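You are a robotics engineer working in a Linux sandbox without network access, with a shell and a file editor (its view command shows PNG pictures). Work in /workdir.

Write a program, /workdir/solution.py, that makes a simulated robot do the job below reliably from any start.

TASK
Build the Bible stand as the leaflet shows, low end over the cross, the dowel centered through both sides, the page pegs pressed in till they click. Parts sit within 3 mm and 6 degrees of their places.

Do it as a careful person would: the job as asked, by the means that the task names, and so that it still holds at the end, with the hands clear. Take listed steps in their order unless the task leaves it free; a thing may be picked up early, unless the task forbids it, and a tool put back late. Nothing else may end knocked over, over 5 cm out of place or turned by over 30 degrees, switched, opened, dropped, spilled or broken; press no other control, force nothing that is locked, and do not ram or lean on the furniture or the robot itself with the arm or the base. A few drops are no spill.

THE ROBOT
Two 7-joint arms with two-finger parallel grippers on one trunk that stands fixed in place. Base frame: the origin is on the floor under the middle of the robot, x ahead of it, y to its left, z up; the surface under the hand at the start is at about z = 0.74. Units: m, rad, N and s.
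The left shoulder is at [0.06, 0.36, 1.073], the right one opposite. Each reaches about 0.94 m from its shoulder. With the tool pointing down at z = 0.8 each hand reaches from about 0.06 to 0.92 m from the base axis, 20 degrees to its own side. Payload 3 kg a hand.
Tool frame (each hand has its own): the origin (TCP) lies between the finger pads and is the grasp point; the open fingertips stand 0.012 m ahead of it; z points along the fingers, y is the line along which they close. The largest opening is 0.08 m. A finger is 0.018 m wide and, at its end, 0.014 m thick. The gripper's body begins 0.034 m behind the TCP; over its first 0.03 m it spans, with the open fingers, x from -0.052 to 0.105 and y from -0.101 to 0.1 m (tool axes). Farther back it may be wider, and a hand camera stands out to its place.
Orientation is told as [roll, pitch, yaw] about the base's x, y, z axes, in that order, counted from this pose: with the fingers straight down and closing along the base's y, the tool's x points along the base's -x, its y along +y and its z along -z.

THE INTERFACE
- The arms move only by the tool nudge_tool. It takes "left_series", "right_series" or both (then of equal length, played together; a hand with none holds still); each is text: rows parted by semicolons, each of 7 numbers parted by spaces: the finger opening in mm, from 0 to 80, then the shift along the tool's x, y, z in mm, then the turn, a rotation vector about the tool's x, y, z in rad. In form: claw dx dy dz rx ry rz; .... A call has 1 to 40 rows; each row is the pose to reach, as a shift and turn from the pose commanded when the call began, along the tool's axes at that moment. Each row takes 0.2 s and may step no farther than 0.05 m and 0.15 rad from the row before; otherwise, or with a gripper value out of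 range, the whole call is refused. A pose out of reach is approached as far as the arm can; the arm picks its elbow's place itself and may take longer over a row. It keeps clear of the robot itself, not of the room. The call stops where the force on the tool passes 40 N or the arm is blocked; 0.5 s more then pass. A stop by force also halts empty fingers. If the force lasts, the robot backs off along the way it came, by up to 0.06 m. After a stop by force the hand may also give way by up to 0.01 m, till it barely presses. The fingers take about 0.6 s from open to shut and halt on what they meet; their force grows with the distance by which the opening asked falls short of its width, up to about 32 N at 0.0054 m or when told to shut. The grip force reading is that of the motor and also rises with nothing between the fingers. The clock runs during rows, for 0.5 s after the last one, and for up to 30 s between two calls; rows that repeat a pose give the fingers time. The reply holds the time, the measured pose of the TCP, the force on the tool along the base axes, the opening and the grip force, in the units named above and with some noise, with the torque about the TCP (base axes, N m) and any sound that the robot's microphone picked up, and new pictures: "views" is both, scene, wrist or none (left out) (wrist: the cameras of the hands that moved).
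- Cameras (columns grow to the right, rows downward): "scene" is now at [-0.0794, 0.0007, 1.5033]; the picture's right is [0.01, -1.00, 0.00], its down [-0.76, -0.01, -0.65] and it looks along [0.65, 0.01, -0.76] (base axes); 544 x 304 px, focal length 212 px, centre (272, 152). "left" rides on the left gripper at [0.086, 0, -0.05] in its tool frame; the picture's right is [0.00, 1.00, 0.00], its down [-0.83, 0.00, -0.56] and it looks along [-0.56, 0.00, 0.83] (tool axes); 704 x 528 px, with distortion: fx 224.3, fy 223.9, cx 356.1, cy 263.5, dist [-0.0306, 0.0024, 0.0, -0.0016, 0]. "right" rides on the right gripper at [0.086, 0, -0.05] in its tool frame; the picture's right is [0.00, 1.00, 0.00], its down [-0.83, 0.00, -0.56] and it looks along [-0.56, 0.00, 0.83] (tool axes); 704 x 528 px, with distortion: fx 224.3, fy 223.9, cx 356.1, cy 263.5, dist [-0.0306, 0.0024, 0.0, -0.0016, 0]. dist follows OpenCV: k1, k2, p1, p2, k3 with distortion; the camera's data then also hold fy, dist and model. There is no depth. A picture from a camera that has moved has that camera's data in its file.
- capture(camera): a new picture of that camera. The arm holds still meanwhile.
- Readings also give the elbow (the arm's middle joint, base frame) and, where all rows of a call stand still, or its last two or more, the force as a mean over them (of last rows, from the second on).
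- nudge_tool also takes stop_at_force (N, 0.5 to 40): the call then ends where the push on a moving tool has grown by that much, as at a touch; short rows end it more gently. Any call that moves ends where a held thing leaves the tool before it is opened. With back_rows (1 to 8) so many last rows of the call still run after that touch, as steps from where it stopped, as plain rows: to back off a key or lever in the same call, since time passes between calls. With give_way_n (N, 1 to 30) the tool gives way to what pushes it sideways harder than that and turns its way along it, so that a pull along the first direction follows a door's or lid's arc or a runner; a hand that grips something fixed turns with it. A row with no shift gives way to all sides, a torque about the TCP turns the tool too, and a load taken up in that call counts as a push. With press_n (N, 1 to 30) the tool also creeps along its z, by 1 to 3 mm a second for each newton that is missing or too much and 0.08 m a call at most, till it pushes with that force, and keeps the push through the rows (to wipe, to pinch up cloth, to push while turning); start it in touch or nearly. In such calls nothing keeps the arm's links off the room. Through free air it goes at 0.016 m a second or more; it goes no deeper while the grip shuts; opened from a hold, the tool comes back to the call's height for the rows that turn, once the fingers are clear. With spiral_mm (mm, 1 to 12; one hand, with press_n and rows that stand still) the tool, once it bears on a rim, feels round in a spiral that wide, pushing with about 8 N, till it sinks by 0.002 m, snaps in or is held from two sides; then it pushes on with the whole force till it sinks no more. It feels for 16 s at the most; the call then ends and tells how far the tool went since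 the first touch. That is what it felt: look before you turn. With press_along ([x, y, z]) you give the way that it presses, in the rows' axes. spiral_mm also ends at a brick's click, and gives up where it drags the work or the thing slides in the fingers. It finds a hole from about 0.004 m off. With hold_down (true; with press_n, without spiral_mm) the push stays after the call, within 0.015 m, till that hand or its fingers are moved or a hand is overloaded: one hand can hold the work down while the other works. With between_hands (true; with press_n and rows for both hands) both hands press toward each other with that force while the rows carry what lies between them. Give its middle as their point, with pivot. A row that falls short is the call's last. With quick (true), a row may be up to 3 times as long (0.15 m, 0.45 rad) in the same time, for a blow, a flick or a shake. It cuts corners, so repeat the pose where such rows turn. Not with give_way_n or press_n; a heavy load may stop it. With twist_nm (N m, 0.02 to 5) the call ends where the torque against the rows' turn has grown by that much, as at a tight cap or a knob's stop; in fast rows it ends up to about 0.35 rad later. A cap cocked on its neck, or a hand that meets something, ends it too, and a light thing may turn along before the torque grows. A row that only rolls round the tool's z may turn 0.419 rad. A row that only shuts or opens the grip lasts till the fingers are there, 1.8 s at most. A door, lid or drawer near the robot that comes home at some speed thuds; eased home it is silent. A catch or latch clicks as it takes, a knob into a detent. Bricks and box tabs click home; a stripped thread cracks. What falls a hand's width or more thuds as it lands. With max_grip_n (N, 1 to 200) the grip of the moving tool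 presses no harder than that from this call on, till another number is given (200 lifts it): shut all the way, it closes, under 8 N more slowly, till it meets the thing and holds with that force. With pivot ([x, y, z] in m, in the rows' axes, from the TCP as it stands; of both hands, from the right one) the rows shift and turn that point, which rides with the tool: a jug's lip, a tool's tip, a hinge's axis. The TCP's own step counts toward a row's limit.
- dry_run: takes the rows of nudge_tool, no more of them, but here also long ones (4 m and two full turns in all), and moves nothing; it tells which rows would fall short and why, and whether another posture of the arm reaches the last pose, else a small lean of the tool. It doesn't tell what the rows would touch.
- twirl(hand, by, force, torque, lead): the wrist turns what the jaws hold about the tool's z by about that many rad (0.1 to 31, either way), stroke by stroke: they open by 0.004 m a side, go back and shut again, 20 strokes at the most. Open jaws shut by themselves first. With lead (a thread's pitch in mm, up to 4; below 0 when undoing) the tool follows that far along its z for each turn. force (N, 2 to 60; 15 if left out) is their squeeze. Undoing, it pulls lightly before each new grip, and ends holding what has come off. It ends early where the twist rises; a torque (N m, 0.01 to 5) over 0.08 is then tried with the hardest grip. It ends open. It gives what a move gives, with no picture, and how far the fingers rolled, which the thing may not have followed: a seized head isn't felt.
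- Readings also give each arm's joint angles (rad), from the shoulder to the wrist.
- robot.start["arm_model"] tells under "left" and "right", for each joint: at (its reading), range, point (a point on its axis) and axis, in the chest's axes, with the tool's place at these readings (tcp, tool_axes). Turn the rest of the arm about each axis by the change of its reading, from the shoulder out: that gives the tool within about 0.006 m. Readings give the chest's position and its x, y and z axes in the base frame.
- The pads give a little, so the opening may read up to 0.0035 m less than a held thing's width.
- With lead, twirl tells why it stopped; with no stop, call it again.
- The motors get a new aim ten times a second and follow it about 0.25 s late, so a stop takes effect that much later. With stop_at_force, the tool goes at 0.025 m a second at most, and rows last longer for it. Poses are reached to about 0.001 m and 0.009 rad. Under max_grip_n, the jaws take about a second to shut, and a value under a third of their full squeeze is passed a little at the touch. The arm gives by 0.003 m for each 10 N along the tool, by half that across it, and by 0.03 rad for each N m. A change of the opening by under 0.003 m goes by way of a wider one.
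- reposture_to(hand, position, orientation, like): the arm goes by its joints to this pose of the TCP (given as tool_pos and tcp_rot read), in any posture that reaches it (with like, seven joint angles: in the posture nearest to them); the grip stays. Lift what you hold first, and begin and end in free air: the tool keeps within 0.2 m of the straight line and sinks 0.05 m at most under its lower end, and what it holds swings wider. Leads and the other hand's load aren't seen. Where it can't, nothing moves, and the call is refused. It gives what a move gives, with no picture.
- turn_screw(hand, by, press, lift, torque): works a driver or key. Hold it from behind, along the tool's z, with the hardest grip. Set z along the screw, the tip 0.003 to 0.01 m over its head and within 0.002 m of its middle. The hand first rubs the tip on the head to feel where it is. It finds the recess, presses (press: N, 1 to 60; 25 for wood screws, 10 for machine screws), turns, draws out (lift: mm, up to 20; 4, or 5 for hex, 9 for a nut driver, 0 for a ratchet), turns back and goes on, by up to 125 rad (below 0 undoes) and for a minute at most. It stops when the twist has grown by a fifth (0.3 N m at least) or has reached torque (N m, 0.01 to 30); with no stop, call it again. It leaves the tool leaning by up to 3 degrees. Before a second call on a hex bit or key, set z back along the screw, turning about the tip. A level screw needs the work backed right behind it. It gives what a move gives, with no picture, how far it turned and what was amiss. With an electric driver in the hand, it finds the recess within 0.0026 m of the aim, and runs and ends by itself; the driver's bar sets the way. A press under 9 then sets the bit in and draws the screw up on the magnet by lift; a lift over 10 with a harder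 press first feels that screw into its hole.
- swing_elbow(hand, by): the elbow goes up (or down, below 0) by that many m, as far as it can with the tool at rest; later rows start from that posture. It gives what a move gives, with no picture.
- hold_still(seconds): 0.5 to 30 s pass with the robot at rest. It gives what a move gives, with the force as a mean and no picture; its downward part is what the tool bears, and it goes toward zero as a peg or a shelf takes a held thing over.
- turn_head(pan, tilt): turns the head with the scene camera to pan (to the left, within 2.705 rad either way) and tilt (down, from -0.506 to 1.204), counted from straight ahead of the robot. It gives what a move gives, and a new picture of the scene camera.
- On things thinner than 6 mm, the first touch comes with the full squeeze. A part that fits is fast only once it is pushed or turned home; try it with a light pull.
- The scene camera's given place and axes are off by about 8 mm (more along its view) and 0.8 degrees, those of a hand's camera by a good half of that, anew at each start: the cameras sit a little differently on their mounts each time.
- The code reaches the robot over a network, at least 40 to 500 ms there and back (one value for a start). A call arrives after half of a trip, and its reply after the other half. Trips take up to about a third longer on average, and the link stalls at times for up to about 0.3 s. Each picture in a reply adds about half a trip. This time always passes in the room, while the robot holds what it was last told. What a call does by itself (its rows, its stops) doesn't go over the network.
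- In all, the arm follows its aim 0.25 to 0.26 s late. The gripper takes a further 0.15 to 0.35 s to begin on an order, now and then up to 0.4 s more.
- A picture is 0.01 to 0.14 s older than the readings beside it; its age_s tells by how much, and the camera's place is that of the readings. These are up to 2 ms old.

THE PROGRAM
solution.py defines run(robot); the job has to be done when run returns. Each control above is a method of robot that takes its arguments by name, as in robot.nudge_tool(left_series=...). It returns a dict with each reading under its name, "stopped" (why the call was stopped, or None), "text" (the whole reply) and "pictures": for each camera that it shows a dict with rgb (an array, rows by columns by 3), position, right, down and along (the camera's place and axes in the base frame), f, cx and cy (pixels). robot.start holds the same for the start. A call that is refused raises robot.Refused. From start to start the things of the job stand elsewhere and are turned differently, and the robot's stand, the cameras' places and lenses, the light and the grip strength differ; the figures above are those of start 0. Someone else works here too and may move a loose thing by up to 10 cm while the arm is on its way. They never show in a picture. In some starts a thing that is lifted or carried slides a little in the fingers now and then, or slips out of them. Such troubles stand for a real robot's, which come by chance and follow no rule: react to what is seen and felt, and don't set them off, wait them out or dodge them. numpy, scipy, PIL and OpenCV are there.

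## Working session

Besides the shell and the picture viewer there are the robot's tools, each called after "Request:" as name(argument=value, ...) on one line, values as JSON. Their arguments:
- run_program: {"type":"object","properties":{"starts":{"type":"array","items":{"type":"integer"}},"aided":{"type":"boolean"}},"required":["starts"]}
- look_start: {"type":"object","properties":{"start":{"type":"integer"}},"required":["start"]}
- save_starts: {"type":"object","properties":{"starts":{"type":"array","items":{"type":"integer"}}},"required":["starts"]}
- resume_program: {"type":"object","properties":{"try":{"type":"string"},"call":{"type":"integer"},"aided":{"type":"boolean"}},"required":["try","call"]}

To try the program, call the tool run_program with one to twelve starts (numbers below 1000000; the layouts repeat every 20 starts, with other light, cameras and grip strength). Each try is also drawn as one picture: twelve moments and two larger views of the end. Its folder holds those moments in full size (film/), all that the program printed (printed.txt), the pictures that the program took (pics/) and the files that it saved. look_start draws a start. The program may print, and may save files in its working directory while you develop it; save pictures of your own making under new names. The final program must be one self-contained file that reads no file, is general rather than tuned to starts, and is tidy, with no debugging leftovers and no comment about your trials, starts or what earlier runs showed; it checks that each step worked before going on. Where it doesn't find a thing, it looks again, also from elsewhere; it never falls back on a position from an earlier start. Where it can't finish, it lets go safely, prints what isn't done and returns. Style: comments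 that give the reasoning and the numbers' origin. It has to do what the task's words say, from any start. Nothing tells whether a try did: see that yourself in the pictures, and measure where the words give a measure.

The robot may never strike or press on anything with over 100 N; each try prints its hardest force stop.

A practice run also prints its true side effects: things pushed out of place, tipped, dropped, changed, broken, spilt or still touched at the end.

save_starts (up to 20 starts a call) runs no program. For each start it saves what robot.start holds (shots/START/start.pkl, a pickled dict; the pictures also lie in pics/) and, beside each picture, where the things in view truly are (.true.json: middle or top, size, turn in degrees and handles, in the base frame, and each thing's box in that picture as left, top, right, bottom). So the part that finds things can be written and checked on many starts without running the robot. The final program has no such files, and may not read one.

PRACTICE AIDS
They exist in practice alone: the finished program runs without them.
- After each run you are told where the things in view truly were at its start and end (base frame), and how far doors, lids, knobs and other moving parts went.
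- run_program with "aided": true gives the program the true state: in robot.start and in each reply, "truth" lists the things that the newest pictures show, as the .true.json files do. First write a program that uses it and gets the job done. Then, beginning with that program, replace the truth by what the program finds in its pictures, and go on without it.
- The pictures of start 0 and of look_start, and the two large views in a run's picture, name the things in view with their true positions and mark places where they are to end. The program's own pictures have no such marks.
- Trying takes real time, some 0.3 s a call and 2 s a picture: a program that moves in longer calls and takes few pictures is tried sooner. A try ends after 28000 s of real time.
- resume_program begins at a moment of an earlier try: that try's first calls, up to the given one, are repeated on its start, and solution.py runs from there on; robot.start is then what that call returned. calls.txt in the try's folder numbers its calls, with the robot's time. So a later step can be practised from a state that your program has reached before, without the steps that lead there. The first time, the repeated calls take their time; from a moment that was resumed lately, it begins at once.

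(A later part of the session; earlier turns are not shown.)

```bash
cd /workdir && cat src/d_volume.py src/e_arms.py
```

```text
# --------------------------------------------------------------------------
# Finding: the pictures vote on what each cell of space over the table is made of.
# --------------------------------------------------------------------------

# Mean and deviation of log(red / green), log(blue / green) and log(green), less the table's.
# Measured against the table like this, they hold in any light and for any camera.
COLOURS = {"table": ((0.01, 0.0, -0.15), (0.06, 0.07, 0.75)),
           "pale": ((0.40, -0.28, 0.2), (0.08, 0.12, 0.45)),
           "red": ((0.86, -0.43, -0.85), (0.16, 0.25, 0.8)),
           "dark": ((0.54, -0.22, -0.72), (0.11, 0.20, 0.45)),
           "brass": ((0.36, -1.0, -0.3), (0.14, 0.40, 0.7))}
MATERIALS = {PLINTH: "dark", SIDE: "red", LEDGE: "dark", RAIL: "pale", DOWEL: "pale", PEG: "brass"}


class Volume:
    CELL = 3 * MM
    CORNER = np.array([0.21, -0.60, TABLE + CELL / 2])
    SIZE = (200, 360, 88)

    def __init__(self, views, known):
        nx, ny, nz = self.SIZE
        self.ground = self.CORNER + self.CELL * np.stack(np.meshgrid(range(nx), range(ny), 0, indexing="ij"), -1)[:, :, 0]
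        votes = np.zeros((nz, nx, ny, 8), np.uint8)
        for view in views:
            camera = np.array([[view.focal[0], 0, view.centre[0]], [0, view.focal[1], view.centre[1]], [0, 0, 1]])
            plain = cv2.initUndistortRectifyMap(camera, view.dist, None, camera, view.rgb.shape[1::-1], cv2.CV_32FC1)
            maps, depths = (cv2.remap(image, *plain, cv2.INTER_NEAREST) for image in (self.classify(view), view.depths(known, 4)))
            to_image = camera @ inv(view.eye)[:3]
            for k in range(nz):
                # Columns of a layer run along y, rows along x.
                H = np.c_[to_image[:, [1, 0]] * self.CELL, to_image @ np.r_[self.CORNER + k * self.CELL * Z, 1]]
                layer, limit = (cv2.warpPerspective(image, H, (ny, nx), flags=cv2.WARP_INVERSE_MAP) for image in (maps, depths))
                # A picture has no say about what lies behind the parts already known.
                depth = H[2, 0] * np.arange(ny) + H[2, 1] * np.arange(nx)[:, None] + H[2, 2]
                cv2.add(votes[k], layer, votes[k], ((depth > 0.03) & (depth < limit)).astype(np.uint8))
        votes = np.ascontiguousarray(votes.transpose(3, 1, 2, 0))
        seen = np.maximum(votes[6], 40).astype(np.float32)
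        green = votes[0] / seen
        # The floor has the colours of wood, so only what is over the table counts.
        top = cv2.morphologyEx((green[..., 0] > 0.4).astype(np.uint8), cv2.MORPH_OPEN, np.ones((5, 5)))
        table = cv2.rectangle(0 * top, cv2.boundingRect(top), 1, cv2.FILLED)
        self.edges = (votes[7] / seen).astype(np.float16)
        # A cell through which a camera sees the table is empty, so that vote counts double.
        shares = [np.clip(votes[i] / seen - 2 * green, -0.3, 1).astype(np.float16) for i in range(1, 6)]
        # Other things are columns of other colours that reach down to the table.
        filled = np.cumsum(np.where(shares.pop() > 0.6, 1, -1), 2, dtype=np.int16)
        heights = (filled.argmax(2) + 1) * (filled.max(2) > 0) * cv2.erode(table, np.ones((21, 21)), borderValue=0)
        self.heights = cv2.morphologyEx(heights.astype(np.uint8), cv2.MORPH_OPEN, np.ones((3, 3)))
        # The leaflet shows the parts in their colours, so the search keeps out of tall things and what is behind them.
        tall = np.maximum.accumulate((self.heights * self.CELL > 0.06) & (self.ground[..., 0] > 0.5)).astype(np.uint8)
        tall = cv2.morphologyEx(tall, cv2.MORPH_CLOSE, np.ones((1, 61)))
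        open_to = cv2.dilate(table, np.ones((9, 9))) > tall
        open_to[[0, -1]], open_to[:, [0, -1]] = False, False
        self.votes = {name: share * open_to[..., None] for name, share in zip([*COLOURS][1:], shares)}

    def clutter(self):
        """Points on the skin of the other things."""
        level, inner = np.arange(self.SIZE[2]), cv2.erode(self.heights, np.ones((3, 3)))
        skin = (level < self.heights[..., None]) & (level >= inner[..., None].astype(int) - 1)
        skin[1::2], skin[:, 1::2] = False, False
        return self.points(skin)

    def classify(self, view):
        """For each pixel, 0 to 12 points for each colour and for none of them, and 12 if it counts at all."""
        free, log = view.free(), np.log(view.image + 1)
        colour = np.dstack([log[..., 0] - log[..., 1], log[..., 2] - log[..., 1], log[..., 1]])
        uv = view.project(self.ground[::2, ::2].reshape(-1, 3))
        column, row = uv[view.inside(uv)].astype(int).T
        ground = colour[row, column][free[row, column]]
        # Warm or cold light trades red for blue; the table's excess of green, about 0.27, stays.
        ground = ground[np.abs(ground[:, 0] + ground[:, 1] + 0.29) < 0.12]
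        maps = np.zeros(free.shape + (8,), np.uint8)
        if len(ground) > 50:
            colour -= np.median(ground, 0).astype(np.float32)
            likeness = np.dstack([np.exp(-0.25 * (((colour - np.float32(mean)) / np.float32(deviation)) ** 2).sum(2) ** 1.5)
                                  for mean, deviation in COLOURS.values()])
            change = np.sqrt(sum(cv2.Sobel(view.image, -1, *axis, scale=1 / 8) ** 2 for axis in ((0, 1), (1, 0))).sum(2))
            edges = change ** 2 / (change ** 2 + (5 + 0.06 * view.image.mean(2)) ** 2)
            maps[:] = np.rint(12 * np.dstack([likeness, likeness.max(2) < 0.05, free, edges])) * free[..., None]
        return maps

    def cells(self, points):
        index = np.rint((points - self.CORNER) / self.CELL).astype(np.intp)
        return np.ravel_multi_index(tuple(np.moveaxis(index, -1, 0)), self.SIZE, mode="clip")

    def points(self, mask):
        return self.CORNER + self.CELL * np.argwhere(mask)

    def tally(self, shape, poses):
        """For each pose: the shape's material inside it and just outside, the edges, and its height over the table."""
        votes, means = self.votes[MATERIALS[shape]], []
        for points, cells, below in zip(shape.probes, (votes, votes, self.edges), (-1.5, 0, 0)):
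            points = points @ poses[:, :3, :3].transpose(0, 2, 1) + poses[:, None, :3, 3]
            means.append(np.where(points[..., 2] < TABLE - 2 * MM, below, cells.ravel()[self.cells(points)]).mean(1, dtype=np.float32))
        return *means, points[..., 2].min(1) - TABLE

    def score(self, shape, poses):
        inside, outside, edges, height = self.tally(shape, poses)
        return 1.3 * inside - 0.6 * np.maximum(outside, 0) + edges - 3 * np.clip(height - 25 * MM, 0, 0.1)

    def explain(self, part):
        """Takes the votes away in and around a part that has been found."""
        corners = apply(part.pose, part.shape.points)
        low, high = np.clip((np.array([corners.min(0), corners.max(0)]) - self.CORNER) / self.CELL + [[-3], [4]], 0, self.SIZE).astype(int)
        points = self.points(np.ones(high - low)) + low * self.CELL
        near = self.cells(points[distances(points, part.blocks()) < 5 * MM])
        for votes in self.votes.values():
            votes.ravel()[near] = 0

    def search(self, shape, random, wrong, leaning):
        """The likeliest places of a shape, best first: random guesses, of which the best climb uphill.

        Unless `leaning`, it stands or lies square to the table, which leaves far less to try.
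        """
        votes, inside, count = self.votes[MATERIALS[shape]], shape.probes[0], 30000
        seeds, middle = self.points(votes > max(0.3, 0.5 * votes.max())), inside.mean(0)
        if not len(seeds):
            return []
        angles = random.uniform(-np.pi, np.pi, (count, 3)) * [1, 0.2, 1]
        if not leaning:
            angles[:, 1:] = random.integers(4, size=(count, 2)) * [shape is PEG, shape is not PLINTH] * np.pi / 2
        poses = np.tile(np.eye(4), (count, 1, 1))
        poses[:, :3, :3] = Rotation.from_euler("ZYX", angles).as_matrix() @ turn(Y, np.pi / 2 * shape.turned)[:3, :3]
        poses[:, :3, 3] = random.choice(seeds, count) - np.einsum("nij,nj->ni", poses[:, :3, :3], random.choice(inside, count))
        poses = poses[np.argsort(-np.concatenate([self.score(shape, some) for some in np.split(poses, 10)]))[:3000]]
        # No more than 4 from each 3 cm cube go on, lest one place take all the turns.
        cubes = (poses @ np.r_[middle, 1] // 0.03) @ [1, 100, 10000, 0]
        poses = poses[np.tril(cubes == cubes[:, None]).sum(1) <= 4][:120]
        count = len(poses)
        for step in np.repeat([12, 6, 3, 1.5], 4) * MM:
            moves = random.normal(size=(2, count, 25, 3)) * (random.random((2, count, 25, 3)) < 0.4) * step
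            moves[:, :, 0] = 0
            shifts, turns = moves[0], moves[1] / shape.levers if leaning else moves[1] * Z / shape.levers.max()
            turns = Rotation.from_rotvec(turns.reshape(-1, 3)).as_matrix().reshape(count, 25, 3, 3)
            children, axes = np.repeat(poses[:, None], 25, 1), poses[:, None, :3, :3]
            children[..., :3, :3] = axes @ turns if leaning else turns @ axes
            children[..., :3, 3] += (axes @ (middle + shifts)[..., None])[..., 0] - children[..., :3, :3] @ middle
            scores = self.score(shape, children.reshape(-1, 4, 4)).reshape(count, 25)
            poses = children[np.arange(count), scores.argmax(1)]
        found = []
        for T in poses[np.argsort(-scores.max(1))]:
            if all(np.linalg.norm(apply(T, middle) - apply(other, middle)) > 15 * MM for other in found + wrong):
                found.append(T)
        return found


# --------------------------------------------------------------------------
# Moving an arm.
# --------------------------------------------------------------------------

def hand_pose(position, yaw=0.0, pitch=0.0, roll=0.0):
    return pose(position, Rotation.from_euler("xyz", [roll, pitch, yaw]).as_matrix()) @ DOWN


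def hand_angles(tool):
    """Yaw, pitch and roll."""
    return Rotation.from_matrix((tool @ DOWN)[:3, :3]).as_euler("xyz")[::-1]


def eye_pose(position, yaw, elevation):
    """The tool's pose that puts its camera at this position, looking so far below the horizon."""
    axes = hand_pose((0, 0, 0), yaw, elevation - LENS_ELEVATION)
    return shift(*(position - apply(axes, LENS[:3, 3]))) @ axes


def raised(T, height):
    return shift(z=max(0.0, height - T[2, 3])) @ T


class Arm:
    """Moves are worked out from the measured pose, so errors do not add up."""

    def __init__(self, robot, name):
        self.robot, self.name = robot, name
        self.sign = 1 if name == "left" else -1
        self.opening = 80.0
        self.mount, self.offsets = np.eye(4), []
        self.part, self.grip = None, None       # what it holds, and the pose of that in the tool's frame
        self.read(robot.start)

    def read(self, reply):
        self.tool = hand_pose(reply[self.name + "_tool_pos"], *reply[self.name + "_tcp_rot"][::-1])
        self.width = reply[self.name + "_gripper_width"] / MM
        self.force = np.array(reply.get(self.name + "_mean force") or reply[self.name + "_wrist_force"])
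        self.text = reply.get("text") or ""
        if self.part:
            self.part.pose = self.tool @ self.grip

    def play(self, poses, **options):
        """Runs one row for each pose; returns why it stopped early, or None."""
        for first in range(0, len(poses), 40):
            rows = [untwist(inv(self.tool) @ T) / [MM, MM, MM, 1, 1, 1] for T in poses[first:first + 40]]
            series = "; ".join(f"{self.opening:.1f} " + " ".join(f"{v:.4f}" for v in row) for row in rows)
            reply = self.robot.nudge_tool(**{self.name + "_series": series}, views="none", **options)
            self.read(reply)
            if self.part and self.width < 2:
                part, self.part = self.part, None
                raise Trouble(f"the {part.shape.name} slipped out of the fingers")
            if reply["stopped"]:
                return reply["stopped"]
        return None

    def path(self, goals, pace):
        """Straight lines through the goals. The yaw is swept as a number, so the wrist never winds up."""
        poses, start = [], self.tool
        for goal in goals:
            a, b = np.r_[start[:3, 3], hand_angles(start)], np.r_[goal[:3, 3], hand_angles(goal)]
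            count = int(max(np.linalg.norm(b[:3] - a[:3]) / pace, np.abs(b[3:] - a[3:]).sum() / 0.13)) + 1
            poses += [hand_pose(row[:3], *row[3:]) for row in np.linspace(a, b, count + 1)[1:]]
            start = goal
        return poses

    def move(self, *goals, pace=45 * MM):
        """Through free air; the last pose is repeated till the arm, which lags by 0.25 s, is at rest."""
        poses = self.path(goals, pace)
        stopped = self.play(poses + poses[-1:] * 2)
        if stopped or apart(self.tool, goals[-1])[0] > 8 * MM:
            raise Trouble(f"the {self.name} arm did not get where it should: {stopped or 'out of reach'}")

    def travel(self, goal, height):
        """Up to a height that clears the table's things, across, and down."""
        self.move(raised(self.tool, height), raised(goal, height), goal)

    def settle(self, goal, tip=(0, 0, 0), way=Z, tolerance=0.35 * MM):
        """Brings a point that rides with the tool onto the line through its goal along `way`.

        The arm answers in steps of about 1 mm and 9 mrad, so this corrects by a share of
        the measured error till that is small, and leaves the turn alone once it is within a step.
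        """
        for attempt in range(14):
            miss = apply(goal, tip) - apply(self.tool, tip)
            angles = untwist(inv(self.tool) @ goal)[3:]
            angles[np.abs(angles) < (0.005 if attempt < 8 else 0.009)] = 0
            along = miss @ way
            if not angles.any() and abs(along) < 1.2 * MM and np.linalg.norm(miss - along * way) < tolerance * (1 + attempt / 10):
                return
            share = 1.0 if np.linalg.norm(miss) > 2 * MM else 0.6
            aim = shift(*share * miss) @ self.tool @ shift(*tip) @ twist(np.r_[0, 0, 0, 0.8 * angles]) @ inv(shift(*tip))
            self.play(self.path([aim], 10 * MM) + [aim])

    def slide(self, vector, pace, force):
        """A straight move that ends at a touch; returns whether it did.

        A stop takes 0.25 s, and the arm pushes 3 N harder for each mm it goes on,
        so where a touch is likely the pace (m a row) should be about 1 mm.
        """
        count = int(np.linalg.norm(vector) / pace) + 1
        poses = [shift(*vector * min(1, k / count)) @ self.tool for k in range(1, count + 3)]
        return self.play(poses, stop_at_force=force) is not None

    def fingers(self, opening):
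        self.opening = opening
        self.play([self.tool] * 4)

    def hold(self, part):
        """The closing fingers bring a part's middle between them, and lay it against their pads."""
        grip = inv(self.tool) @ part.pose
        if len(part.shape.rings):
            axis = grip[:3, 2]
            nearest = grip[:3, 3] - axis * (axis @ grip[:3, 3])
            square = shift(*nearest * [1, 0, 1]) @ swing(axis, axis * [1, 0, 1]) @ shift(*-nearest)
        else:
            normal = grip[:3, 1]
            square = swing(normal, normal * Y) @ shift(*-normal * (normal @ grip[:3, 3]))
        self.part, self.grip = part, square @ grip
        part.pose = self.tool @ self.grip

    def blocks(self):
        return placed(hand_blocks(self.width), self.tool)

    def remount(self, mount, views):
        self.mount = mount
        for view in views:
            view.eye = view.nominal @ mount

    def capture(self, other):
        """A picture's camera data are steadier than the readings, but lie beside them by a fixed offset."""
        picture = self.robot.capture(camera=self.name)["pictures"][self.name]
        axes = Rotation.from_matrix(np.c_[picture["right"], picture["down"], picture["along"]]).as_matrix()
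        self.offsets.append(picture["position"] - apply(self.tool, LENS[:3, 3]))
        nominal = pose(picture["position"] - np.mean(self.offsets, 0), axes)
        own = np.delete(self.blocks(), CAMERA_BOXES, 0)
        return View(picture, nominal, self.mount, np.concatenate([own, other.blocks()]))
```

```bash
cd /workdir && cat src/f_world.py
```

```text
# --------------------------------------------------------------------------
# What is known of the table.
# --------------------------------------------------------------------------

PLINTH_TOP = TABLE + 22 * MM
FOUND = 0.45            # edge support: a part in its true place gives 0.6 to 0.9, a wrong place under 0.4
KIT = {PLINTH: 1, SIDE: 2, RAIL: 3, DOWEL: 1, LEDGE: 1, PEG: 2}
FLIPS = {PLINTH: [Z], RAIL: [X], LEDGE: [X], PEG: [X]}


class Part:
    def __init__(self, shape, place, seat=None):
        self.shape, self.pose, self.seat = shape, place, seat

    def blocks(self):
        return placed(self.shape.blocks, self.pose)


def spread(x=0.0, y=0.0, z=0.0, rx=0.0, ry=0.0, rz=0.0):
    """Standard deviations, given in mm and degrees."""
    return np.maximum(np.r_[x * MM, y * MM, z * MM, rx * DEG, ry * DEG, rz * DEG], 1e-6)


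def level(T):
    """The pose with its tilt taken out."""
    return shift(*T[:3, 3]) @ turn(Z, heading(T[:3, 0]))


class World:
    def __init__(self):
        self.parts, self.plinth = [], None
        self.clutter = np.zeros((0, 3))

    def mounted(self, shape=None):
        return [part for part in self.parts if part.seat and shape in (None, part.shape)]

    def loose(self, shape):
        return [part for part in self.parts if part.shape is shape and not part.seat]

    def stand(self):
        return [self.plinth] + self.mounted()

    def blocks(self, without, table=2.0):
        """Edges within 2 mm of the table are lost in its shadows, so it counts as that much higher."""
        top = block(-2000, 2000, -2000, 2000, 0, TABLE / MM + table)
        return np.concatenate([part.blocks() for part in self.parts if part is not without] + [[top]])

    def fit(self, group, views, frame, deviations, search=True):
        """Fits parts as one rigid body; the deviations are along the axes of `frame`. Nothing is moved yet."""
        sights = []
        for part in group:
            others, inside = self.blocks(part), inv(frame) @ part.pose
            sights += [Sight(view, part.shape, lambda x, inside=inside: frame @ twist(x) @ inside, others) for view in views]
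        fit = Fit(sights, deviations, search)
        fit.motion = frame @ twist(fit.x) @ inv(frame)
        return fit

    def locate(self, group, views, frame, *ranges):
        """Moves the parts to the best fit. A wider range counts only if it fits clearly better."""
        best = None
        for deviations in ranges:
            fit = self.fit(group, views, frame, deviations)
            if best is None or fit.support > best.support + 0.03:
                best = fit
        if best.support < FOUND:
            raise Trouble(f"the {group[0].shape.name} is not where it was")
        for part in group:
            part.pose = best.motion @ part.pose
        return best

    def missing(self, shape):
        return KIT[shape] - sum(part.shape is shape for part in self.parts)

    def refit(self, part, views, far, along=0):
        """Fits a loose part in all six ways, by about `far` mm at its ends and `along` mm lengthwise; returns the support."""
        inside = part.shape.probes[0]
        if part.shape is PLINTH:
            part.pose = level(shift(z=PLINTH_TOP - part.pose[2, 3]) @ part.pose)
            deviations = far * spread(1, 1, rz=0.6)
        else:
            deviations = far * MM / np.r_[1, 1, 1, part.shape.levers]
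            deviations[inside.var(0).argmax()] += along * MM
        fit = self.fit([part], views, part.pose @ shift(*inside.mean(0)), deviations, search=far > 1)
        part.pose = fit.motion @ part.pose
        return fit.support

    def examine(self, shape, guess, volume, views):
        """The part that lies near a guess, or None."""
        part = Part(shape, guess)
        support = self.refit(part, views, 2.5)
        if support < 0.7 * FOUND:
            return None
        # Colours hardly tell a part from itself moved lengthwise, turned about or upside down; its edges do.
        middle = shift(*(shape.points.min(0) + shape.points.max(0)) / 2)
        flips = [np.eye(4)] + [middle @ turn(axis, np.pi) @ inv(middle) for axis in FLIPS.get(shape, [])]
        for other in [Part(shape, part.pose @ flip) for flip in flips]:
            better = self.refit(other, views, 1.5, 0.06 * np.ptp(shape.points, axis=0).max() / MM)
            if better > support:
                support, part = better, other
        inside, outside, _, height = volume.tally(shape, part.pose[None])
        # The top of a rail would pass for the dowel, but for the wood beside it.
        if support > FOUND and inside > 0.33 and height > -3 * MM and (shape is not DOWEL or outside < 0.3 * inside):
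            return part
        return None

    def discover(self, shape, volume, views, random, leaning):
        """Adds what it finds of the missing parts of this shape."""
        wrong = []
        for _ in range(2):
            for guess in volume.search(shape, random, wrong, leaning)[:5] if self.missing(shape) else []:
                if self.missing(shape) and volume.tally(shape, guess[None])[0] > 0.3:
                    part = self.examine(shape, guess, volume, views)
                    if part:
                        self.parts.append(part)
                        volume.explain(part)
                    else:
                        wrong.append(guess)

    def find_all(self, views):
        random = np.random.default_rng(0)
        for round_ in range(2):
            volume = Volume(views, self.blocks(None)[:-1])
            if not round_:
                self.clutter = volume.clutter()
            for part in self.parts:
                volume.explain(part)
            for leaning in (False, True)[:round_ + 1]:
                for shape in KIT:
                    self.discover(shape, volume, views, random, leaning)
            if not any(map(self.missing, KIT)):
                break
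        self.plinth = self.parts[0]

    def camera_error(self, views, parts, far):
        """The change of camera, common to the views, that fits them to the parts; about `far` mm at most."""
        sights = [Sight(view, part.shape, lambda x, T=part.pose: T, self.blocks(part), lambda x, T=view.eye: T @ twist(x))
                  for view in views for part in parts]
        return twist(Fit(sights, far * spread(1, 1, 1, 0.15, 0.15, 0.15), search=False).x)

    def see_resting(self, part, views):
        """A thing at rest keeps its height and tilt, and one picture would tell those badly."""
        frame = shift(*part.pose[:3, 3])
        self.locate([part], views, frame, spread(1.5, 1.5, 0.2, 0.1, 0.1, 0.7), spread(6, 6, 0.2, 0.1, 0.1, 3))

    def see_stand(self, views):
        """Finds the stand, then sets each camera right by it, so that what is measured next is measured against it."""
        self.locate(self.stand(), views, self.plinth.pose, spread(1, 1, rz=0.4), spread(5, 5, rz=2))
        for view in views:
            view.eye = view.eye @ self.camera_error([view], self.stand(), 0.3)
        # Each side has 0.5 mm of play in its slot.
        for side in self.mounted(SIDE):
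            side.pose = self.fit([side], views, side.pose, spread(0.3, 0.2), search=False).motion @ side.pose

    def room(self, tool, opening, without=None):
        """How near a hand in this pose comes to anything; below zero if it hits."""
        others = [part for part in self.parts if part is not without]
        points = np.concatenate([apply(part.pose, part.shape.points) for part in others] + [self.clutter])
        points = apply(inv(tool), points[np.linalg.norm(points - tool[:3, 3], axis=1) < 0.25])
        corners = apply(tool, hand_corners(opening))
        return min(clearance(points, hand_blocks(opening)), clearance(corners, self.blocks(without, table=0)))
```

```bash
cd /workdir && cat src/g_task.py; cat dev/hook.py dev/x1.py dev/build.sh
```

```text
# --------------------------------------------------------------------------
# The job.
# --------------------------------------------------------------------------

HIGH = TABLE + 0.24     # a carried side clears the other one, and the stand, when the tool is this high

# Where the left camera looks over the table from (x, y, z, yaw, elevation); mirrored for the right.
SURVEY = [(0.38, 0.26, 1.10, 0, 75), (0.48, 0.42, 1.02, -75, 55), (0.57, 0.24, 1.06, -90, 85),
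          (0.31, 0.22, 1.00, -25, 52), (0.40, 0.04, 1.01, 0, 68), (0.54, -0.02, 1.03, 55, 62),
          (0.34, 0.12, 1.04, 35, 80)]


class Seat:
    """Where a part belongs, in mm from the middle of the plinth's top."""

    def __init__(self, name, shape, position, axes=np.eye(4)):
        self.name, self.shape, self.pose = name, shape, shift(*np.array(position) * MM) @ axes


def bar_top(shape, x):
    return slope_top(x) - NOTCH_DEPTH - LAP + shape.height


ACROSS = turn(Z, -90 * DEG)
# In the leaflet's order. The rails go in from the lowest up, so that the hand never reaches down beside one.
SEATS = ([Seat("right side", SIDE, (0, -SLOT_Y, 0)), Seat("left side", SIDE, (0, SLOT_Y, 0)),
          Seat("dowel", DOWEL, HOLE, turn(X, -90 * DEG))] +
         [Seat(f"{name} rail", RAIL, (x, 0, bar_top(RAIL, x)), ACROSS) for name, x in zip(("low", "middle", "top"), NOTCHES[1:])] +
         [Seat("ledge", LEDGE, (NOTCHES[0], 0, bar_top(LEDGE, NOTCHES[0])), ACROSS)] +
         [Seat(f"{name} peg", PEG, (NOTCHES[0], y, bar_top(LEDGE, NOTCHES[0]))) for name, y in (("right", -PEG_Y), ("left", PEG_Y))])


class Job:
    def __init__(self, robot):
        self.left, self.right = Arm(robot, "left"), Arm(robot, "right")
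        self.world = World()

    def other(self, arm):
        return self.right if arm is self.left else self.left

    def park(self, arm):
        goal = hand_pose((0.40, 0.42 * arm.sign, TABLE + 0.36))
        if apart(arm.tool, goal)[0] > 10 * MM:
            arm.travel(goal, HIGH)

    # ---- Looking

    def look(self, arm):
        return arm.capture(self.other(arm))

    def survey(self, arm):
        views = []
        for x, y, z, yaw, elevation in SURVEY:
            arm.move(eye_pose(np.array([x, y * arm.sign, z]), yaw * arm.sign * DEG, elevation * DEG))
            views.append(self.look(arm))
        self.park(arm)
        return views

    def begin(self):
        self.park(self.left)
        self.park(self.right)
        views = {arm: self.survey(arm) for arm in (self.left, self.right)}
        for arm in views:
            arm.remount(calibrate(views[arm]), views[arm])
        both = views[self.left] + views[self.right]
        self.world.find_all(both)
        # The parts' known sizes and heights then take the cameras' errors from 1 mm down to 0.3 mm.
        for _ in range(2):
            for arm in views:
                arm.remount(arm.mount @ self.world.camera_error(views[arm], self.world.parts, 1.0), views[arm])
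            for part in self.world.parts:
                part.pose = self.world.fit([part], both, shift(*part.pose[:3, 3]), spread(1, 1, rz=0.5), False).motion @ part.pose

    def watch(self, arm, spots, own=True):
        """Pictures of the stand by the working hand, and by the other from these spots (camera, target; plinth mm)."""
        watcher, views = self.other(arm), []
        if not watcher.part:
            watcher.opening = 80
        goals = []
        for spot in spots:
            eye, target = apply(self.world.plinth.pose, np.array(spot) * MM)
            goals.append(eye_pose(eye, heading(target - eye), np.arcsin(unit(eye - target)[2])))
        for goal in sorted(goals, key=lambda T: apart(T, watcher.tool)[0]):
            if apart(watcher.tool, goal)[0] > 20 * MM:
                watcher.travel(goal, HIGH)
            views.append(self.look(watcher))
        if own:
            views.append(self.look(arm))
        self.world.see_stand(views)
        if arm.part:
            # Between the pads a part can slide and turn in their plane only.
            self.world.locate([arm.part], views, arm.tool, spread(1, 0.3, 1, 0.3, 0.8, 0.3), spread(5, 0.3, 5, 0.3, 5, 0.3))
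            arm.grip = inv(arm.tool) @ arm.part.pose
        return views

    def place_of(self, seat):
        """A seat's pose in the room. Once both sides stand, the rest goes by them."""
        frame, sides = self.world.plinth.pose, self.world.mounted(SIDE)
        if len(sides) == 2 and seat.shape is not SIDE:
            right, left = (side.pose[:3, 3] for side in sorted(sides, key=lambda side: side.seat.pose[1, 3]))
            frame = shift(*(left + right) / 2) @ turn(Z, heading(left - right) - 90 * DEG)
        return frame @ seat.pose

    # ---- Taking

    def choose(self, options, without, back):
        """Of (cost, arm, tool pose, opening), the cheapest that has 4 mm of room there and on its way in."""
        best, least = None, np.inf
        for option in sorted(options, key=lambda option: option[0]):
            cost, arm, tool, opening = option
            if cost >= least:
                break
            if not -175 * DEG < arm.sign * hand_angles(tool)[0] < 95 * DEG:     # the last joint's range
                continue
            way = [tool, tool @ shift(z=-back), shift(z=0.04) @ tool @ shift(z=-back)]
            room = min(self.world.room(T, opening, without) for T in way)
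            cost += 3 * max(0, 4 - room / MM)
            if room > -1 * MM and cost < least:
                best, least = option, cost
        if best is None:
            raise Trouble("there is no room for the hand")
        return best[1:]

    def take(self, part, options, back):
        arm, tool, opening = self.choose(options, part, back)
        grasp = inv(part.pose) @ tool
        self.park(self.other(arm))
        arm.opening = opening
        arm.travel(shift(z=0.06) @ tool @ shift(z=-back), HIGH)
        views = [self.look(arm)]
        self.world.see_resting(part, views)
        arm.move(part.pose @ grasp @ shift(z=-back))
        self.world.see_resting(part, views + [self.look(arm)])
        self.grab(arm, part, part.pose @ grasp, back)
        arm.move(shift(z=0.04) @ arm.tool, pace=8 * MM)
        arm.move(raised(arm.tool, HIGH))
        return arm

    def grab(self, arm, part, tool, back):
        if back:
            arm.settle(tool @ shift(z=-back), way=tool[:3, 2], tolerance=0.6 * MM)
            if arm.slide(tool[:3, 3] - arm.tool[:3, 3], 4 * MM, 3):
                raise Trouble(f"the fingers touched something on their way to the {part.shape.name}")
        arm.settle(tool, way=tool[:3, 2], tolerance=0.5 * MM)
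        arm.fingers(0)
        if arm.width < 3:
            raise Trouble(f"the fingers missed the {part.shape.name}")
        arm.hold(part)

    def release(self, arm, opening, back):
        arm.part = None
        arm.fingers(opening)
        arm.move(arm.tool @ shift(z=-back), pace=8 * MM)

    # ---- Setting in

    def set_in(self, arm, seat, heights, tip, spots, force):
        """Lowers the held part into its seat, lining it up anew at each of the heights (mm over the seat)."""
        part = arm.part

        def tool(height):
            return shift(z=height * MM) @ self.place_of(seat) @ inv(arm.grip)

        def height():
            return (part.pose[2, 3] - self.place_of(seat)[2, 3]) / MM

        arm.travel(tool(heights[0] + 25), HIGH)
        self.watch(arm, spots)
        for _ in range(5):
            start = min(height() + 2.5, heights[0])
            stops = [start] + [h for h in heights if h < start - 4] + [-4]
            for above, below in zip(stops, stops[1:]):
                arm.settle(tool(above), apply(arm.grip, np.array(tip) * MM))
                if arm.slide(Z * (below - height()) * MM, 1.5 * MM, force):
                    break
            self.watch(arm, spots)
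            self.note("look", arm, seat)
            if height() < 1.5:
                return
        raise Trouble(f"the {seat.name} does not go in")

    def check(self, arm, part, seat, spots):
        """After letting go: the part must be seen in its seat."""
        views = self.watch(arm, spots, own=False)
        part.pose = self.place_of(seat)
        self.world.locate([part], views, part.pose, spread(0.5, 0.5, 1, 0.4, 0.4, 0.4))
        self.note("free", part, seat)
        part.pose, part.seat = self.place_of(seat), seat

    def mount_side(self, seat):
        side = max(self.world.loose(SIDE), key=lambda part: part.pose[1, 3])
        # On the sloped edge and square to it, over the side's centre of weight.
        grasp = level(side.pose) @ hand_pose((8 * MM, 0, 66 * MM), pitch=-31 * DEG)
        arm = self.take(side, [(0, self.right, grasp, 18), (1, self.right, grasp, 15)], 0.04)
        spots = [((-160, 320, 170), (0, 0, 50))]
        self.set_in(arm, seat, [TAB + 2], (0, 0, -TAB), spots, 5)
        self.release(arm, 24, 0.04)
        self.check(arm, side, seat, spots)

    def mount_bar(self, seat):
        bar = min(self.world.loose(seat.shape), key=lambda part: part.pose[1, 3])
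        # 8 mm off the middle the hand's rear box and its camera both pass the sides.
        options = [(abs(roll) / 3 + (4 - depth) / 2 + (10 - gap) / 4, self.left,
                    level(bar.pose) @ turn(Z, flip) @ hand_pose((-8 * MM, 0, -depth * MM), roll=roll * DEG),
                    bar.shape.thickness + gap)
                   for flip in (0, np.pi) for depth in (4, 1, -2) for roll in (0, -5, 5, -10, 10) for gap in (10, 6)]
        arm = self.take(bar, options, 0.03)
        if arm.grip[0, 0] > 0:
            arm.grip = arm.grip @ turn(Z, np.pi)
        spots = [((-200, -250, 190), (0, 0, 70))]
        # The bar's legs reach the side's upper tooth first, then its notches' roofs do.
        tooth = NOTCH_DEPTH + 0.6 * (bar.shape.thickness / 2 + 1)
        self.set_in(arm, seat, [tooth + LAP + 2, tooth + 2], (0, 0, LAP - bar.shape.height), spots, 5)
        self.release(arm, bar.shape.thickness + 10, 0.03)
        self.check(arm, bar, seat, spots)

    def mount_dowel(self, seat):
        dowel, = self.world.loose(DOWEL)
        arm = self.right
        front = ((-250, 20, 180), (36, -30, 33))
        above = ((-90, 150, 290), (36, 20, 33))

        def end_grasp(T, reach, tilt, roll):
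            """At the end that lies toward -z of T; leaning outward by `tilt`, and about the dowel toward the robot by `roll`."""
            axis = T[:3, 2]
            along = hand_pose(apply(T, -reach * MM * Z), heading(axis), -np.arcsin(axis[2]))
            return along @ turn(X, roll * DEG) @ turn(Y, -tilt * DEG) @ shift(z=-GROOVE)

        def line(y):
            """The dowel on the holes' line with its middle at y."""
            return self.place_of(seat) @ shift(z=y * MM)

        def reached():
            return apply(inv(line(0)), dowel.pose[:3, 3])[2] / MM

        def tool(y):
            return line(y) @ inv(arm.grip)

        def roll_to(roll):
            """A dowel may turn about itself, so its own x axis is chosen to give the hand this roll."""
            axis = arm.grip[:3, 2]
            hand = end_grasp(line(0), 0, 0, roll)
            hand = hand @ swing(axis, -X)
            arm.grip = pose(arm.grip[:3, 3], (inv(hand) @ line(0))[:3, :3])

        def thread(y, end, spots, own):
            """Into the side at y, till the dowel's middle is at `end`."""
            start = y - 4.5 - 90
            for _ in range(5):
                self.watch(arm, spots, own)
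                self.note("look", arm, seat)
                if reached() > end - 2.5:
                    return
                if reached() < start + 3:
                    arm.settle(tool(start - 2), apply(arm.grip, 60 * MM * Z), line(0)[:3, 2], 0.5 * MM)
                    if arm.slide(line(0)[:3, 2] * (start + 7 - reached()) * MM, 1.5 * MM, 4):
                        continue
                if reached() < end - 2:
                    arm.slide(tool(end)[:3, 3] - arm.tool[:3, 3], 4 * MM, 4)
            raise Trouble("the dowel does not go into its hole")

        options = [(abs(roll) / 6 + abs(tilt) / 3 + 3 * (flip > 0), arm, end_grasp(dowel.pose @ turn(X, flip), 78, tilt, roll), 22)
                   for flip in (0, np.pi) for tilt in (0, -10, 10, -20, 20) for roll in (0, -8, 8, -15, 15, -22, 22)]
        self.take(dowel, options, 0.03)
        if arm.grip[0, 2] > 0:
            arm.grip = arm.grip @ turn(X, np.pi)
        roll_to(12)
        arm.travel(tool(-SLOT_Y - 105), HIGH)
        thread(-SLOT_Y, -SLOT_Y, [front], True)
        arm.part = None
        arm.fingers(22)
        dowel.pose = line(reached())
        grasp = end_grasp(dowel.pose, 82, 27, 12)
        arm.move(grasp)
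        self.grab(arm, dowel, grasp, 0)
        roll_to(12)
        arm.slide(tool(-36)[:3, 3] - arm.tool[:3, 3], 4 * MM, 4)
        thread(SLOT_Y, -22.5, [front, above], False)
        arm.part = None
        arm.fingers(22)

        def pusher(y):
            return end_grasp(line(y), 90, 29, 12) @ shift(9 * MM, 0, GROOVE - 11.5 * MM)

        arm.move(pusher(reached() - 8))
        arm.fingers(0)
        for _ in range(4):
            arm.settle(pusher(reached() - 4), way=line(0)[:3, 2], tolerance=0.7 * MM)
            arm.slide(pusher(-0.5)[:3, 3] - arm.tool[:3, 3], 3 * MM, 3)
            dowel.pose = line(0)
            views = self.watch(arm, [front], own=False)
            self.world.locate([dowel], views, dowel.pose, spread(0.4, 0.4, 3, 0.3, 0.3))
            self.note("push", dowel, seat)
            if reached() > -1.2:
                break
        arm.move(pusher(-15))
        dowel.seat = seat

    def mount_peg(self, seat):
        peg = min(self.world.loose(PEG), key=lambda part: part.pose[1, 3])
        options = [(abs(yaw) / 40 + abs(tilt) / 4 + (height - 16) / 2 + 3 * (arm.sign * peg.pose[1, 3] < 0), arm,
                    hand_pose(apply(peg.pose, height * MM * Z), yaw * DEG, tilt * DEG) @ shift(z=-GROOVE), 28)
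                   for arm in (self.left, self.right) for yaw in range(-165, 180, 15) for tilt in (0, -15, 15, -30, 30) for height in (16, 20)]
        arm = self.take(peg, options, 0.035)
        place = self.place_of(seat)
        tools = [place @ turn(Z, yaw * DEG) @ inv(arm.grip) for yaw in range(0, 360, 10)]
        tool = self.choose([(abs(hand_angles(T)[0]) / DEG / 20, arm, T, 22) for T in tools], peg, 0.02)[1]
        arm.grip = inv(tool) @ place
        y = seat.pose[1, 3] / MM
        spots = [((-170, y - 270 * arm.sign, 170), (NOTCHES[0], y, 75))]
        self.press_peg(arm, seat, spots)
        self.release(arm, 24, 0.04)
        self.check(arm, peg, seat, spots)

    def press_peg(self, arm, seat, spots):
        def tool(height):
            return shift(z=height * MM) @ self.place_of(seat) @ inv(arm.grip)

        arm.travel(tool(35), HIGH)
        self.watch(arm, spots)
        arm.settle(tool(12), apply(arm.grip, -PIN * MM * Z))
        for force in (3, 8, 14, 22):
            arm.slide(Z * (tool(-3 - 0.3 * force)[2, 3] - arm.tool[2, 3]), 1 * MM, force)
            self.note("pressed", arm, seat)
        self.watch(arm, spots)
        self.note("pressed", arm, seat)

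    def mount(self, seat):
        {SIDE: self.mount_side, DOWEL: self.mount_dowel, RAIL: self.mount_bar, LEDGE: self.mount_bar, PEG: self.mount_peg}[seat.shape](seat)

# ======================= dev instrumentation =======================
import pickle, time, traceback, sys, glob
np.set_printoptions(suppress=True,linewidth=220,precision=2)
class Dev: cost={}; w0=time.time(); n=0; truth={}; t=0; calls=0; save=True; verbose=True; tag=''; last_truth=[]
def _note_truth(r):
    tr=r.get('truth')
    if isinstance(tr,dict): tr=tr.get('things',[]) if 'things' in tr else [t for v in tr.values() for t in (v['things'] if isinstance(v,dict) else v)]
    Dev.last_truth=tr or Dev.last_truth
    for t in tr or []:
        if 'centre' in t and 'yaw' in t: Dev.truth[(t['name'],tuple(t['centre']))]=t
class Spy:
    def __init__(s,r): s.r=r; s.start=r.start; s.Refused=r.Refused; _note_truth(r.start)
    def __getattr__(s,name):
        def f(**kw):
            w0=time.time(); t0=Dev.t; r=getattr(s.r,name)(**kw); c=Dev.cost.setdefault(name,[0,0,0]); c[0]+=1; c[1]+=time.time()-w0; c[2]+=r.get('t',t0)-t0; Dev.calls+=1; Dev.t=r.get('t',Dev.t); _note_truth(r)
            extra=[l for l in (r.get('text') or '').split('\n') if l and not l.startswith(('t:','left_','right_','chest','head','left joints','right joints'))]
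            extra=[l.replace('the force on the tool changed by as much as was asked; the commanded pose now lies on the row\'s line, as far along as the tool got','touch') for l in extra]
            if name!='capture' and name!='dry_run' and extra: print('      #%d t=%.1f'%(Dev.calls,Dev.t),' | '.join(extra)[:330])
            return r
        return f
def _fmt(T): return '%s %s'%(T[:3,3]*1e3,np.degrees(Rotation.from_matrix(T[:3,:3]).as_euler('xyz')))
def wrapm(cls,name,after=None,before=None):
    old=getattr(cls,name)
    def new(self,*a,**k):
        b=before(self,*a,**k) if before else None
        r=old(self,*a,**k)
        if after: after(self,r,b,*a,**k)
        return r
    setattr(cls,name,new)
def _settled(self,r,b,goal,tip=(0,0,0),*a,**k):
    print('    settle #%d calls=%d miss'%(Dev.calls,Dev.calls-b),(apply(self.tool,tip)-apply(goal,tip))*1e3,untwist(inv(goal)@self.tool)[3:]*1e3)
wrapm(Arm,'settle',_settled,lambda *a,**k:Dev.calls)
wrapm(Arm,'slide',lambda self,r,b,v,*a,**k:print('    slide #%d asked'%Dev.calls,np.array(v)*1e3,'went',(self.tool[:3,3]-b)*1e3,'stop',r,'F',self.force,'w %.1f'%self.width),lambda self,*a,**k:self.tool[:3,3].copy())
wrapm(Arm,'fingers',lambda self,r,b,o,*a,**k:print('    fingers #%d'%Dev.calls,o,'w %.1f'%self.width,'F',self.force))
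def _parts(job): return [(p.shape.name,p.pose,p.seat and p.seat.name,[a.name for a in (job.left,job.right) if a.part is p]) for p in job.world.parts]
def _captured(self,v,b,other):
    Dev.n+=1; v.n=Dev.n; v.hand=self.name
    if Dev.save:
        d=dict(png=cv2.imencode('.png',v.rgb)[1],nominal=v.nominal,eye=v.eye,blockers=v.blockers,focal=v.focal,centre=v.centre,dist=v.dist,hand=self.name,
               tools={a.name:a.tool for a in (self,other)},widths={a.name:a.width for a in (self,other)},call=Dev.calls,truth=Dev.last_truth,parts=_parts(Dev.job))
        pickle.dump(d,open('v_%03d.pkl'%Dev.n,'wb'))
wrapm(Arm,'capture',_captured)
def _fitted(self,fit,b,*a,**k): Dev.sups.append('%.2f'%fit.support)
Dev.sups=[]
wrapm(World,'fit',_fitted)
_loc=World.locate
def _locate(self,group,views,*a,**k):
    Dev.sups=[]; ids=[v.n for v in views]; head='  locate #%d %s+%d v%s'%(Dev.calls,group[0].shape.name,len(group)-1,ids if len(ids)<5 else 'many')
    try: fit=_loc(self,group,views,*a,**k)
    except Trouble: print(head,'FAILED',Dev.sups); raise
    print(head,'sup','/'.join(Dev.sups),'n %d x'%fit.count,fit.x[:3]*1e3,np.degrees(fit.x[3:6]),'at',_fmt(group[0].pose)); return fit
World.locate=_locate
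def _note(self,what,arm,seat):
    part=getattr(arm,'part',arm)
    print('  NOTE #%d'%Dev.calls,what,'in seat frame',_fmt(inv(self.place_of(seat))@part.pose),'F',getattr(arm,'force',''))
Job.note=_note
wrapm(Job,'choose',lambda self,r,b,options,without,back,*a,**k:print('  choose %.1fs'%(time.time()-b),r[0].name,r[1][:3,3]*1e3,'ypr',np.degrees(hand_angles(r[1])),'open',r[2],'room %.1f'%(1e3*self.world.room(r[1],r[2],without))),lambda *a,**k:time.time())
_cal=calibrate
def calibrate(views):
    t=time.time(); T=_cal(views); print('calibrate',untwist(T)*1e3,'%.1fs'%(time.time()-t)); return T
def truth_pose(t):
    c=np.array(t['centre']); a=np.radians(t.get('yaw',0)); n=t['name']; half=lambda a:(a+np.pi/2)%np.pi-np.pi/2
    if n=='stand plinth': return PLINTH,shift(c[0],c[1],PLINTH_TOP)@turn(Z,half(a+np.pi/2))
    if n=='sloped stand side': return SIDE,shift(c[0],c[1],.7581)@turn(Z,half(a+np.pi/2))
    if n=='notched rail': return RAIL,shift(c[0],c[1],t['foot_top_z'][1]-.0002)@turn(Z,half(a))
    if n=='book ledge': return LEDGE,shift(c[0],c[1],t['foot_top_z'][1]-.0002)@turn(Z,half(a))
    if n=='long dowel': return DOWEL,shift(c[0],c[1],.7565)@turn(Z,half(a+np.pi/2))@turn(X,-np.pi/2)
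    if n=='page peg': return PEG,shift(c[0],c[1],.750)
def truth_find_all(self,views):
    self.parts=[Part(*truth_pose(t)) for t in Dev.truth.values() if truth_pose(t)]
    self.plinth=[p for p in self.parts if p.shape is PLINTH][0]
    for p in self.parts: self.locate([p],views,shift(*p.pose[:3,3]),spread(1.5,1.5,rz=.7))
def save_state(job,tag):
    pickle.dump(dict(parts=_parts(job),clutter=job.world.clutter,calls=Dev.calls,n=Dev.n,arms={a.name:dict(opening=a.opening,mount=a.mount,offsets=a.offsets,grip=a.grip) for a in (job.left,job.right)}),open('state_%04d.pkl'%Dev.calls,'wb'))
    print('== %s  (call %d, t=%.0f) wall %.0f cpu %.0f'%(tag,Dev.calls,Dev.t,time.time()-Dev.w0,time.process_time()),{k:'%d %.0fs real %.0fs robot'%tuple(v) for k,v in Dev.cost.items()})
def load_state(job,f):
    d=pickle.load(open(f,'rb')); SH={s.name:s for s in (PLINTH,SIDE,RAIL,LEDGE,DOWEL,PEG)}; ST={s.name:s for s in SEATS}
    job.world.parts=[Part(SH[n],T,ST.get(s)) for n,T,s,h in d['parts']]; job.world.clutter=d['clutter']; Dev.calls=d['calls']; Dev.n=d['n']
    job.world.plinth=[p for p in job.world.parts if p.shape is PLINTH][0]
    for a in (job.left,job.right):
        a.__dict__.update(d['arms'][a.name])
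        for p,q in zip(job.world.parts,d['parts']):
            if a.name in q[3]: a.part=p
World.find_all=truth_find_all
RESUME=None
def run(robot):
    job=Dev.job=Job(Spy(robot))
    try:
        if RESUME: load_state(job,glob.glob('/workdir/runs/%03d_start%d/state_%04d.pkl'%RESUME)[0])
        else: job.begin()
        for seat in SEATS:
            if any(p.seat is seat for p in job.world.parts): continue
            for k in range(2):
                save_state(job,seat.name)
                if not job.world.loose(seat.shape): break
                try: job.mount(seat); break
                except Trouble as e:
                    print('TROUBLE',e)
                    if any(a.part for a in (job.left,job.right)): raise
                    for arm in (job.left,job.right):
                        arm.opening=max(arm.opening,20); arm.move(raised(arm.tool,HIGH))
                    Dev.truth={}
                    for arm in (job.left,job.right): job.park(arm)
                    for arm in (job.left,job.right):
                        for x,y,z,yaw,e in (SURVEY[0],SURVEY[2],SURVEY[4]):
                            arm.move(eye_pose(np.array([x,y*arm.sign,z]),yaw*arm.sign*DEG,e*DEG)); job.look(arm)
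                        job.park(arm)
                    keep=[p for p in job.world.parts if p.seat or p.shape is PLINTH]; new=[]
                    for t in Dev.truth.values():
                        if truth_pose(t):
                            sh,T=truth_pose(t); c=np.array(t['centre'])
                            if min(np.linalg.norm(apply(p.pose,(p.shape.points.min(0)+p.shape.points.max(0))/2)-c) for p in job.world.parts)>.003: print('CHANGED',t)
                            if sh is PLINTH: continue
                            if t['foot_top_z'][0]<.7465+.006*(sh is DOWEL) and (t['tilt']<4 or sh is DOWEL): new.append(Part(sh,T))
                    job.world.parts=keep+new
            if seat.shape is SIDE and not any(p.seat is seat for p in job.world.parts): break
        job.park(job.left); job.park(job.right); save_state(job,'end')
    except Exception: traceback.print_exc(file=sys.stdout,limit=-3)
#!/bin/bash
cd /workdir; cat src/[a-z]_*.py "$@" > solution.py; python3 -m py_compile solution.py && wc -l solution.py
```

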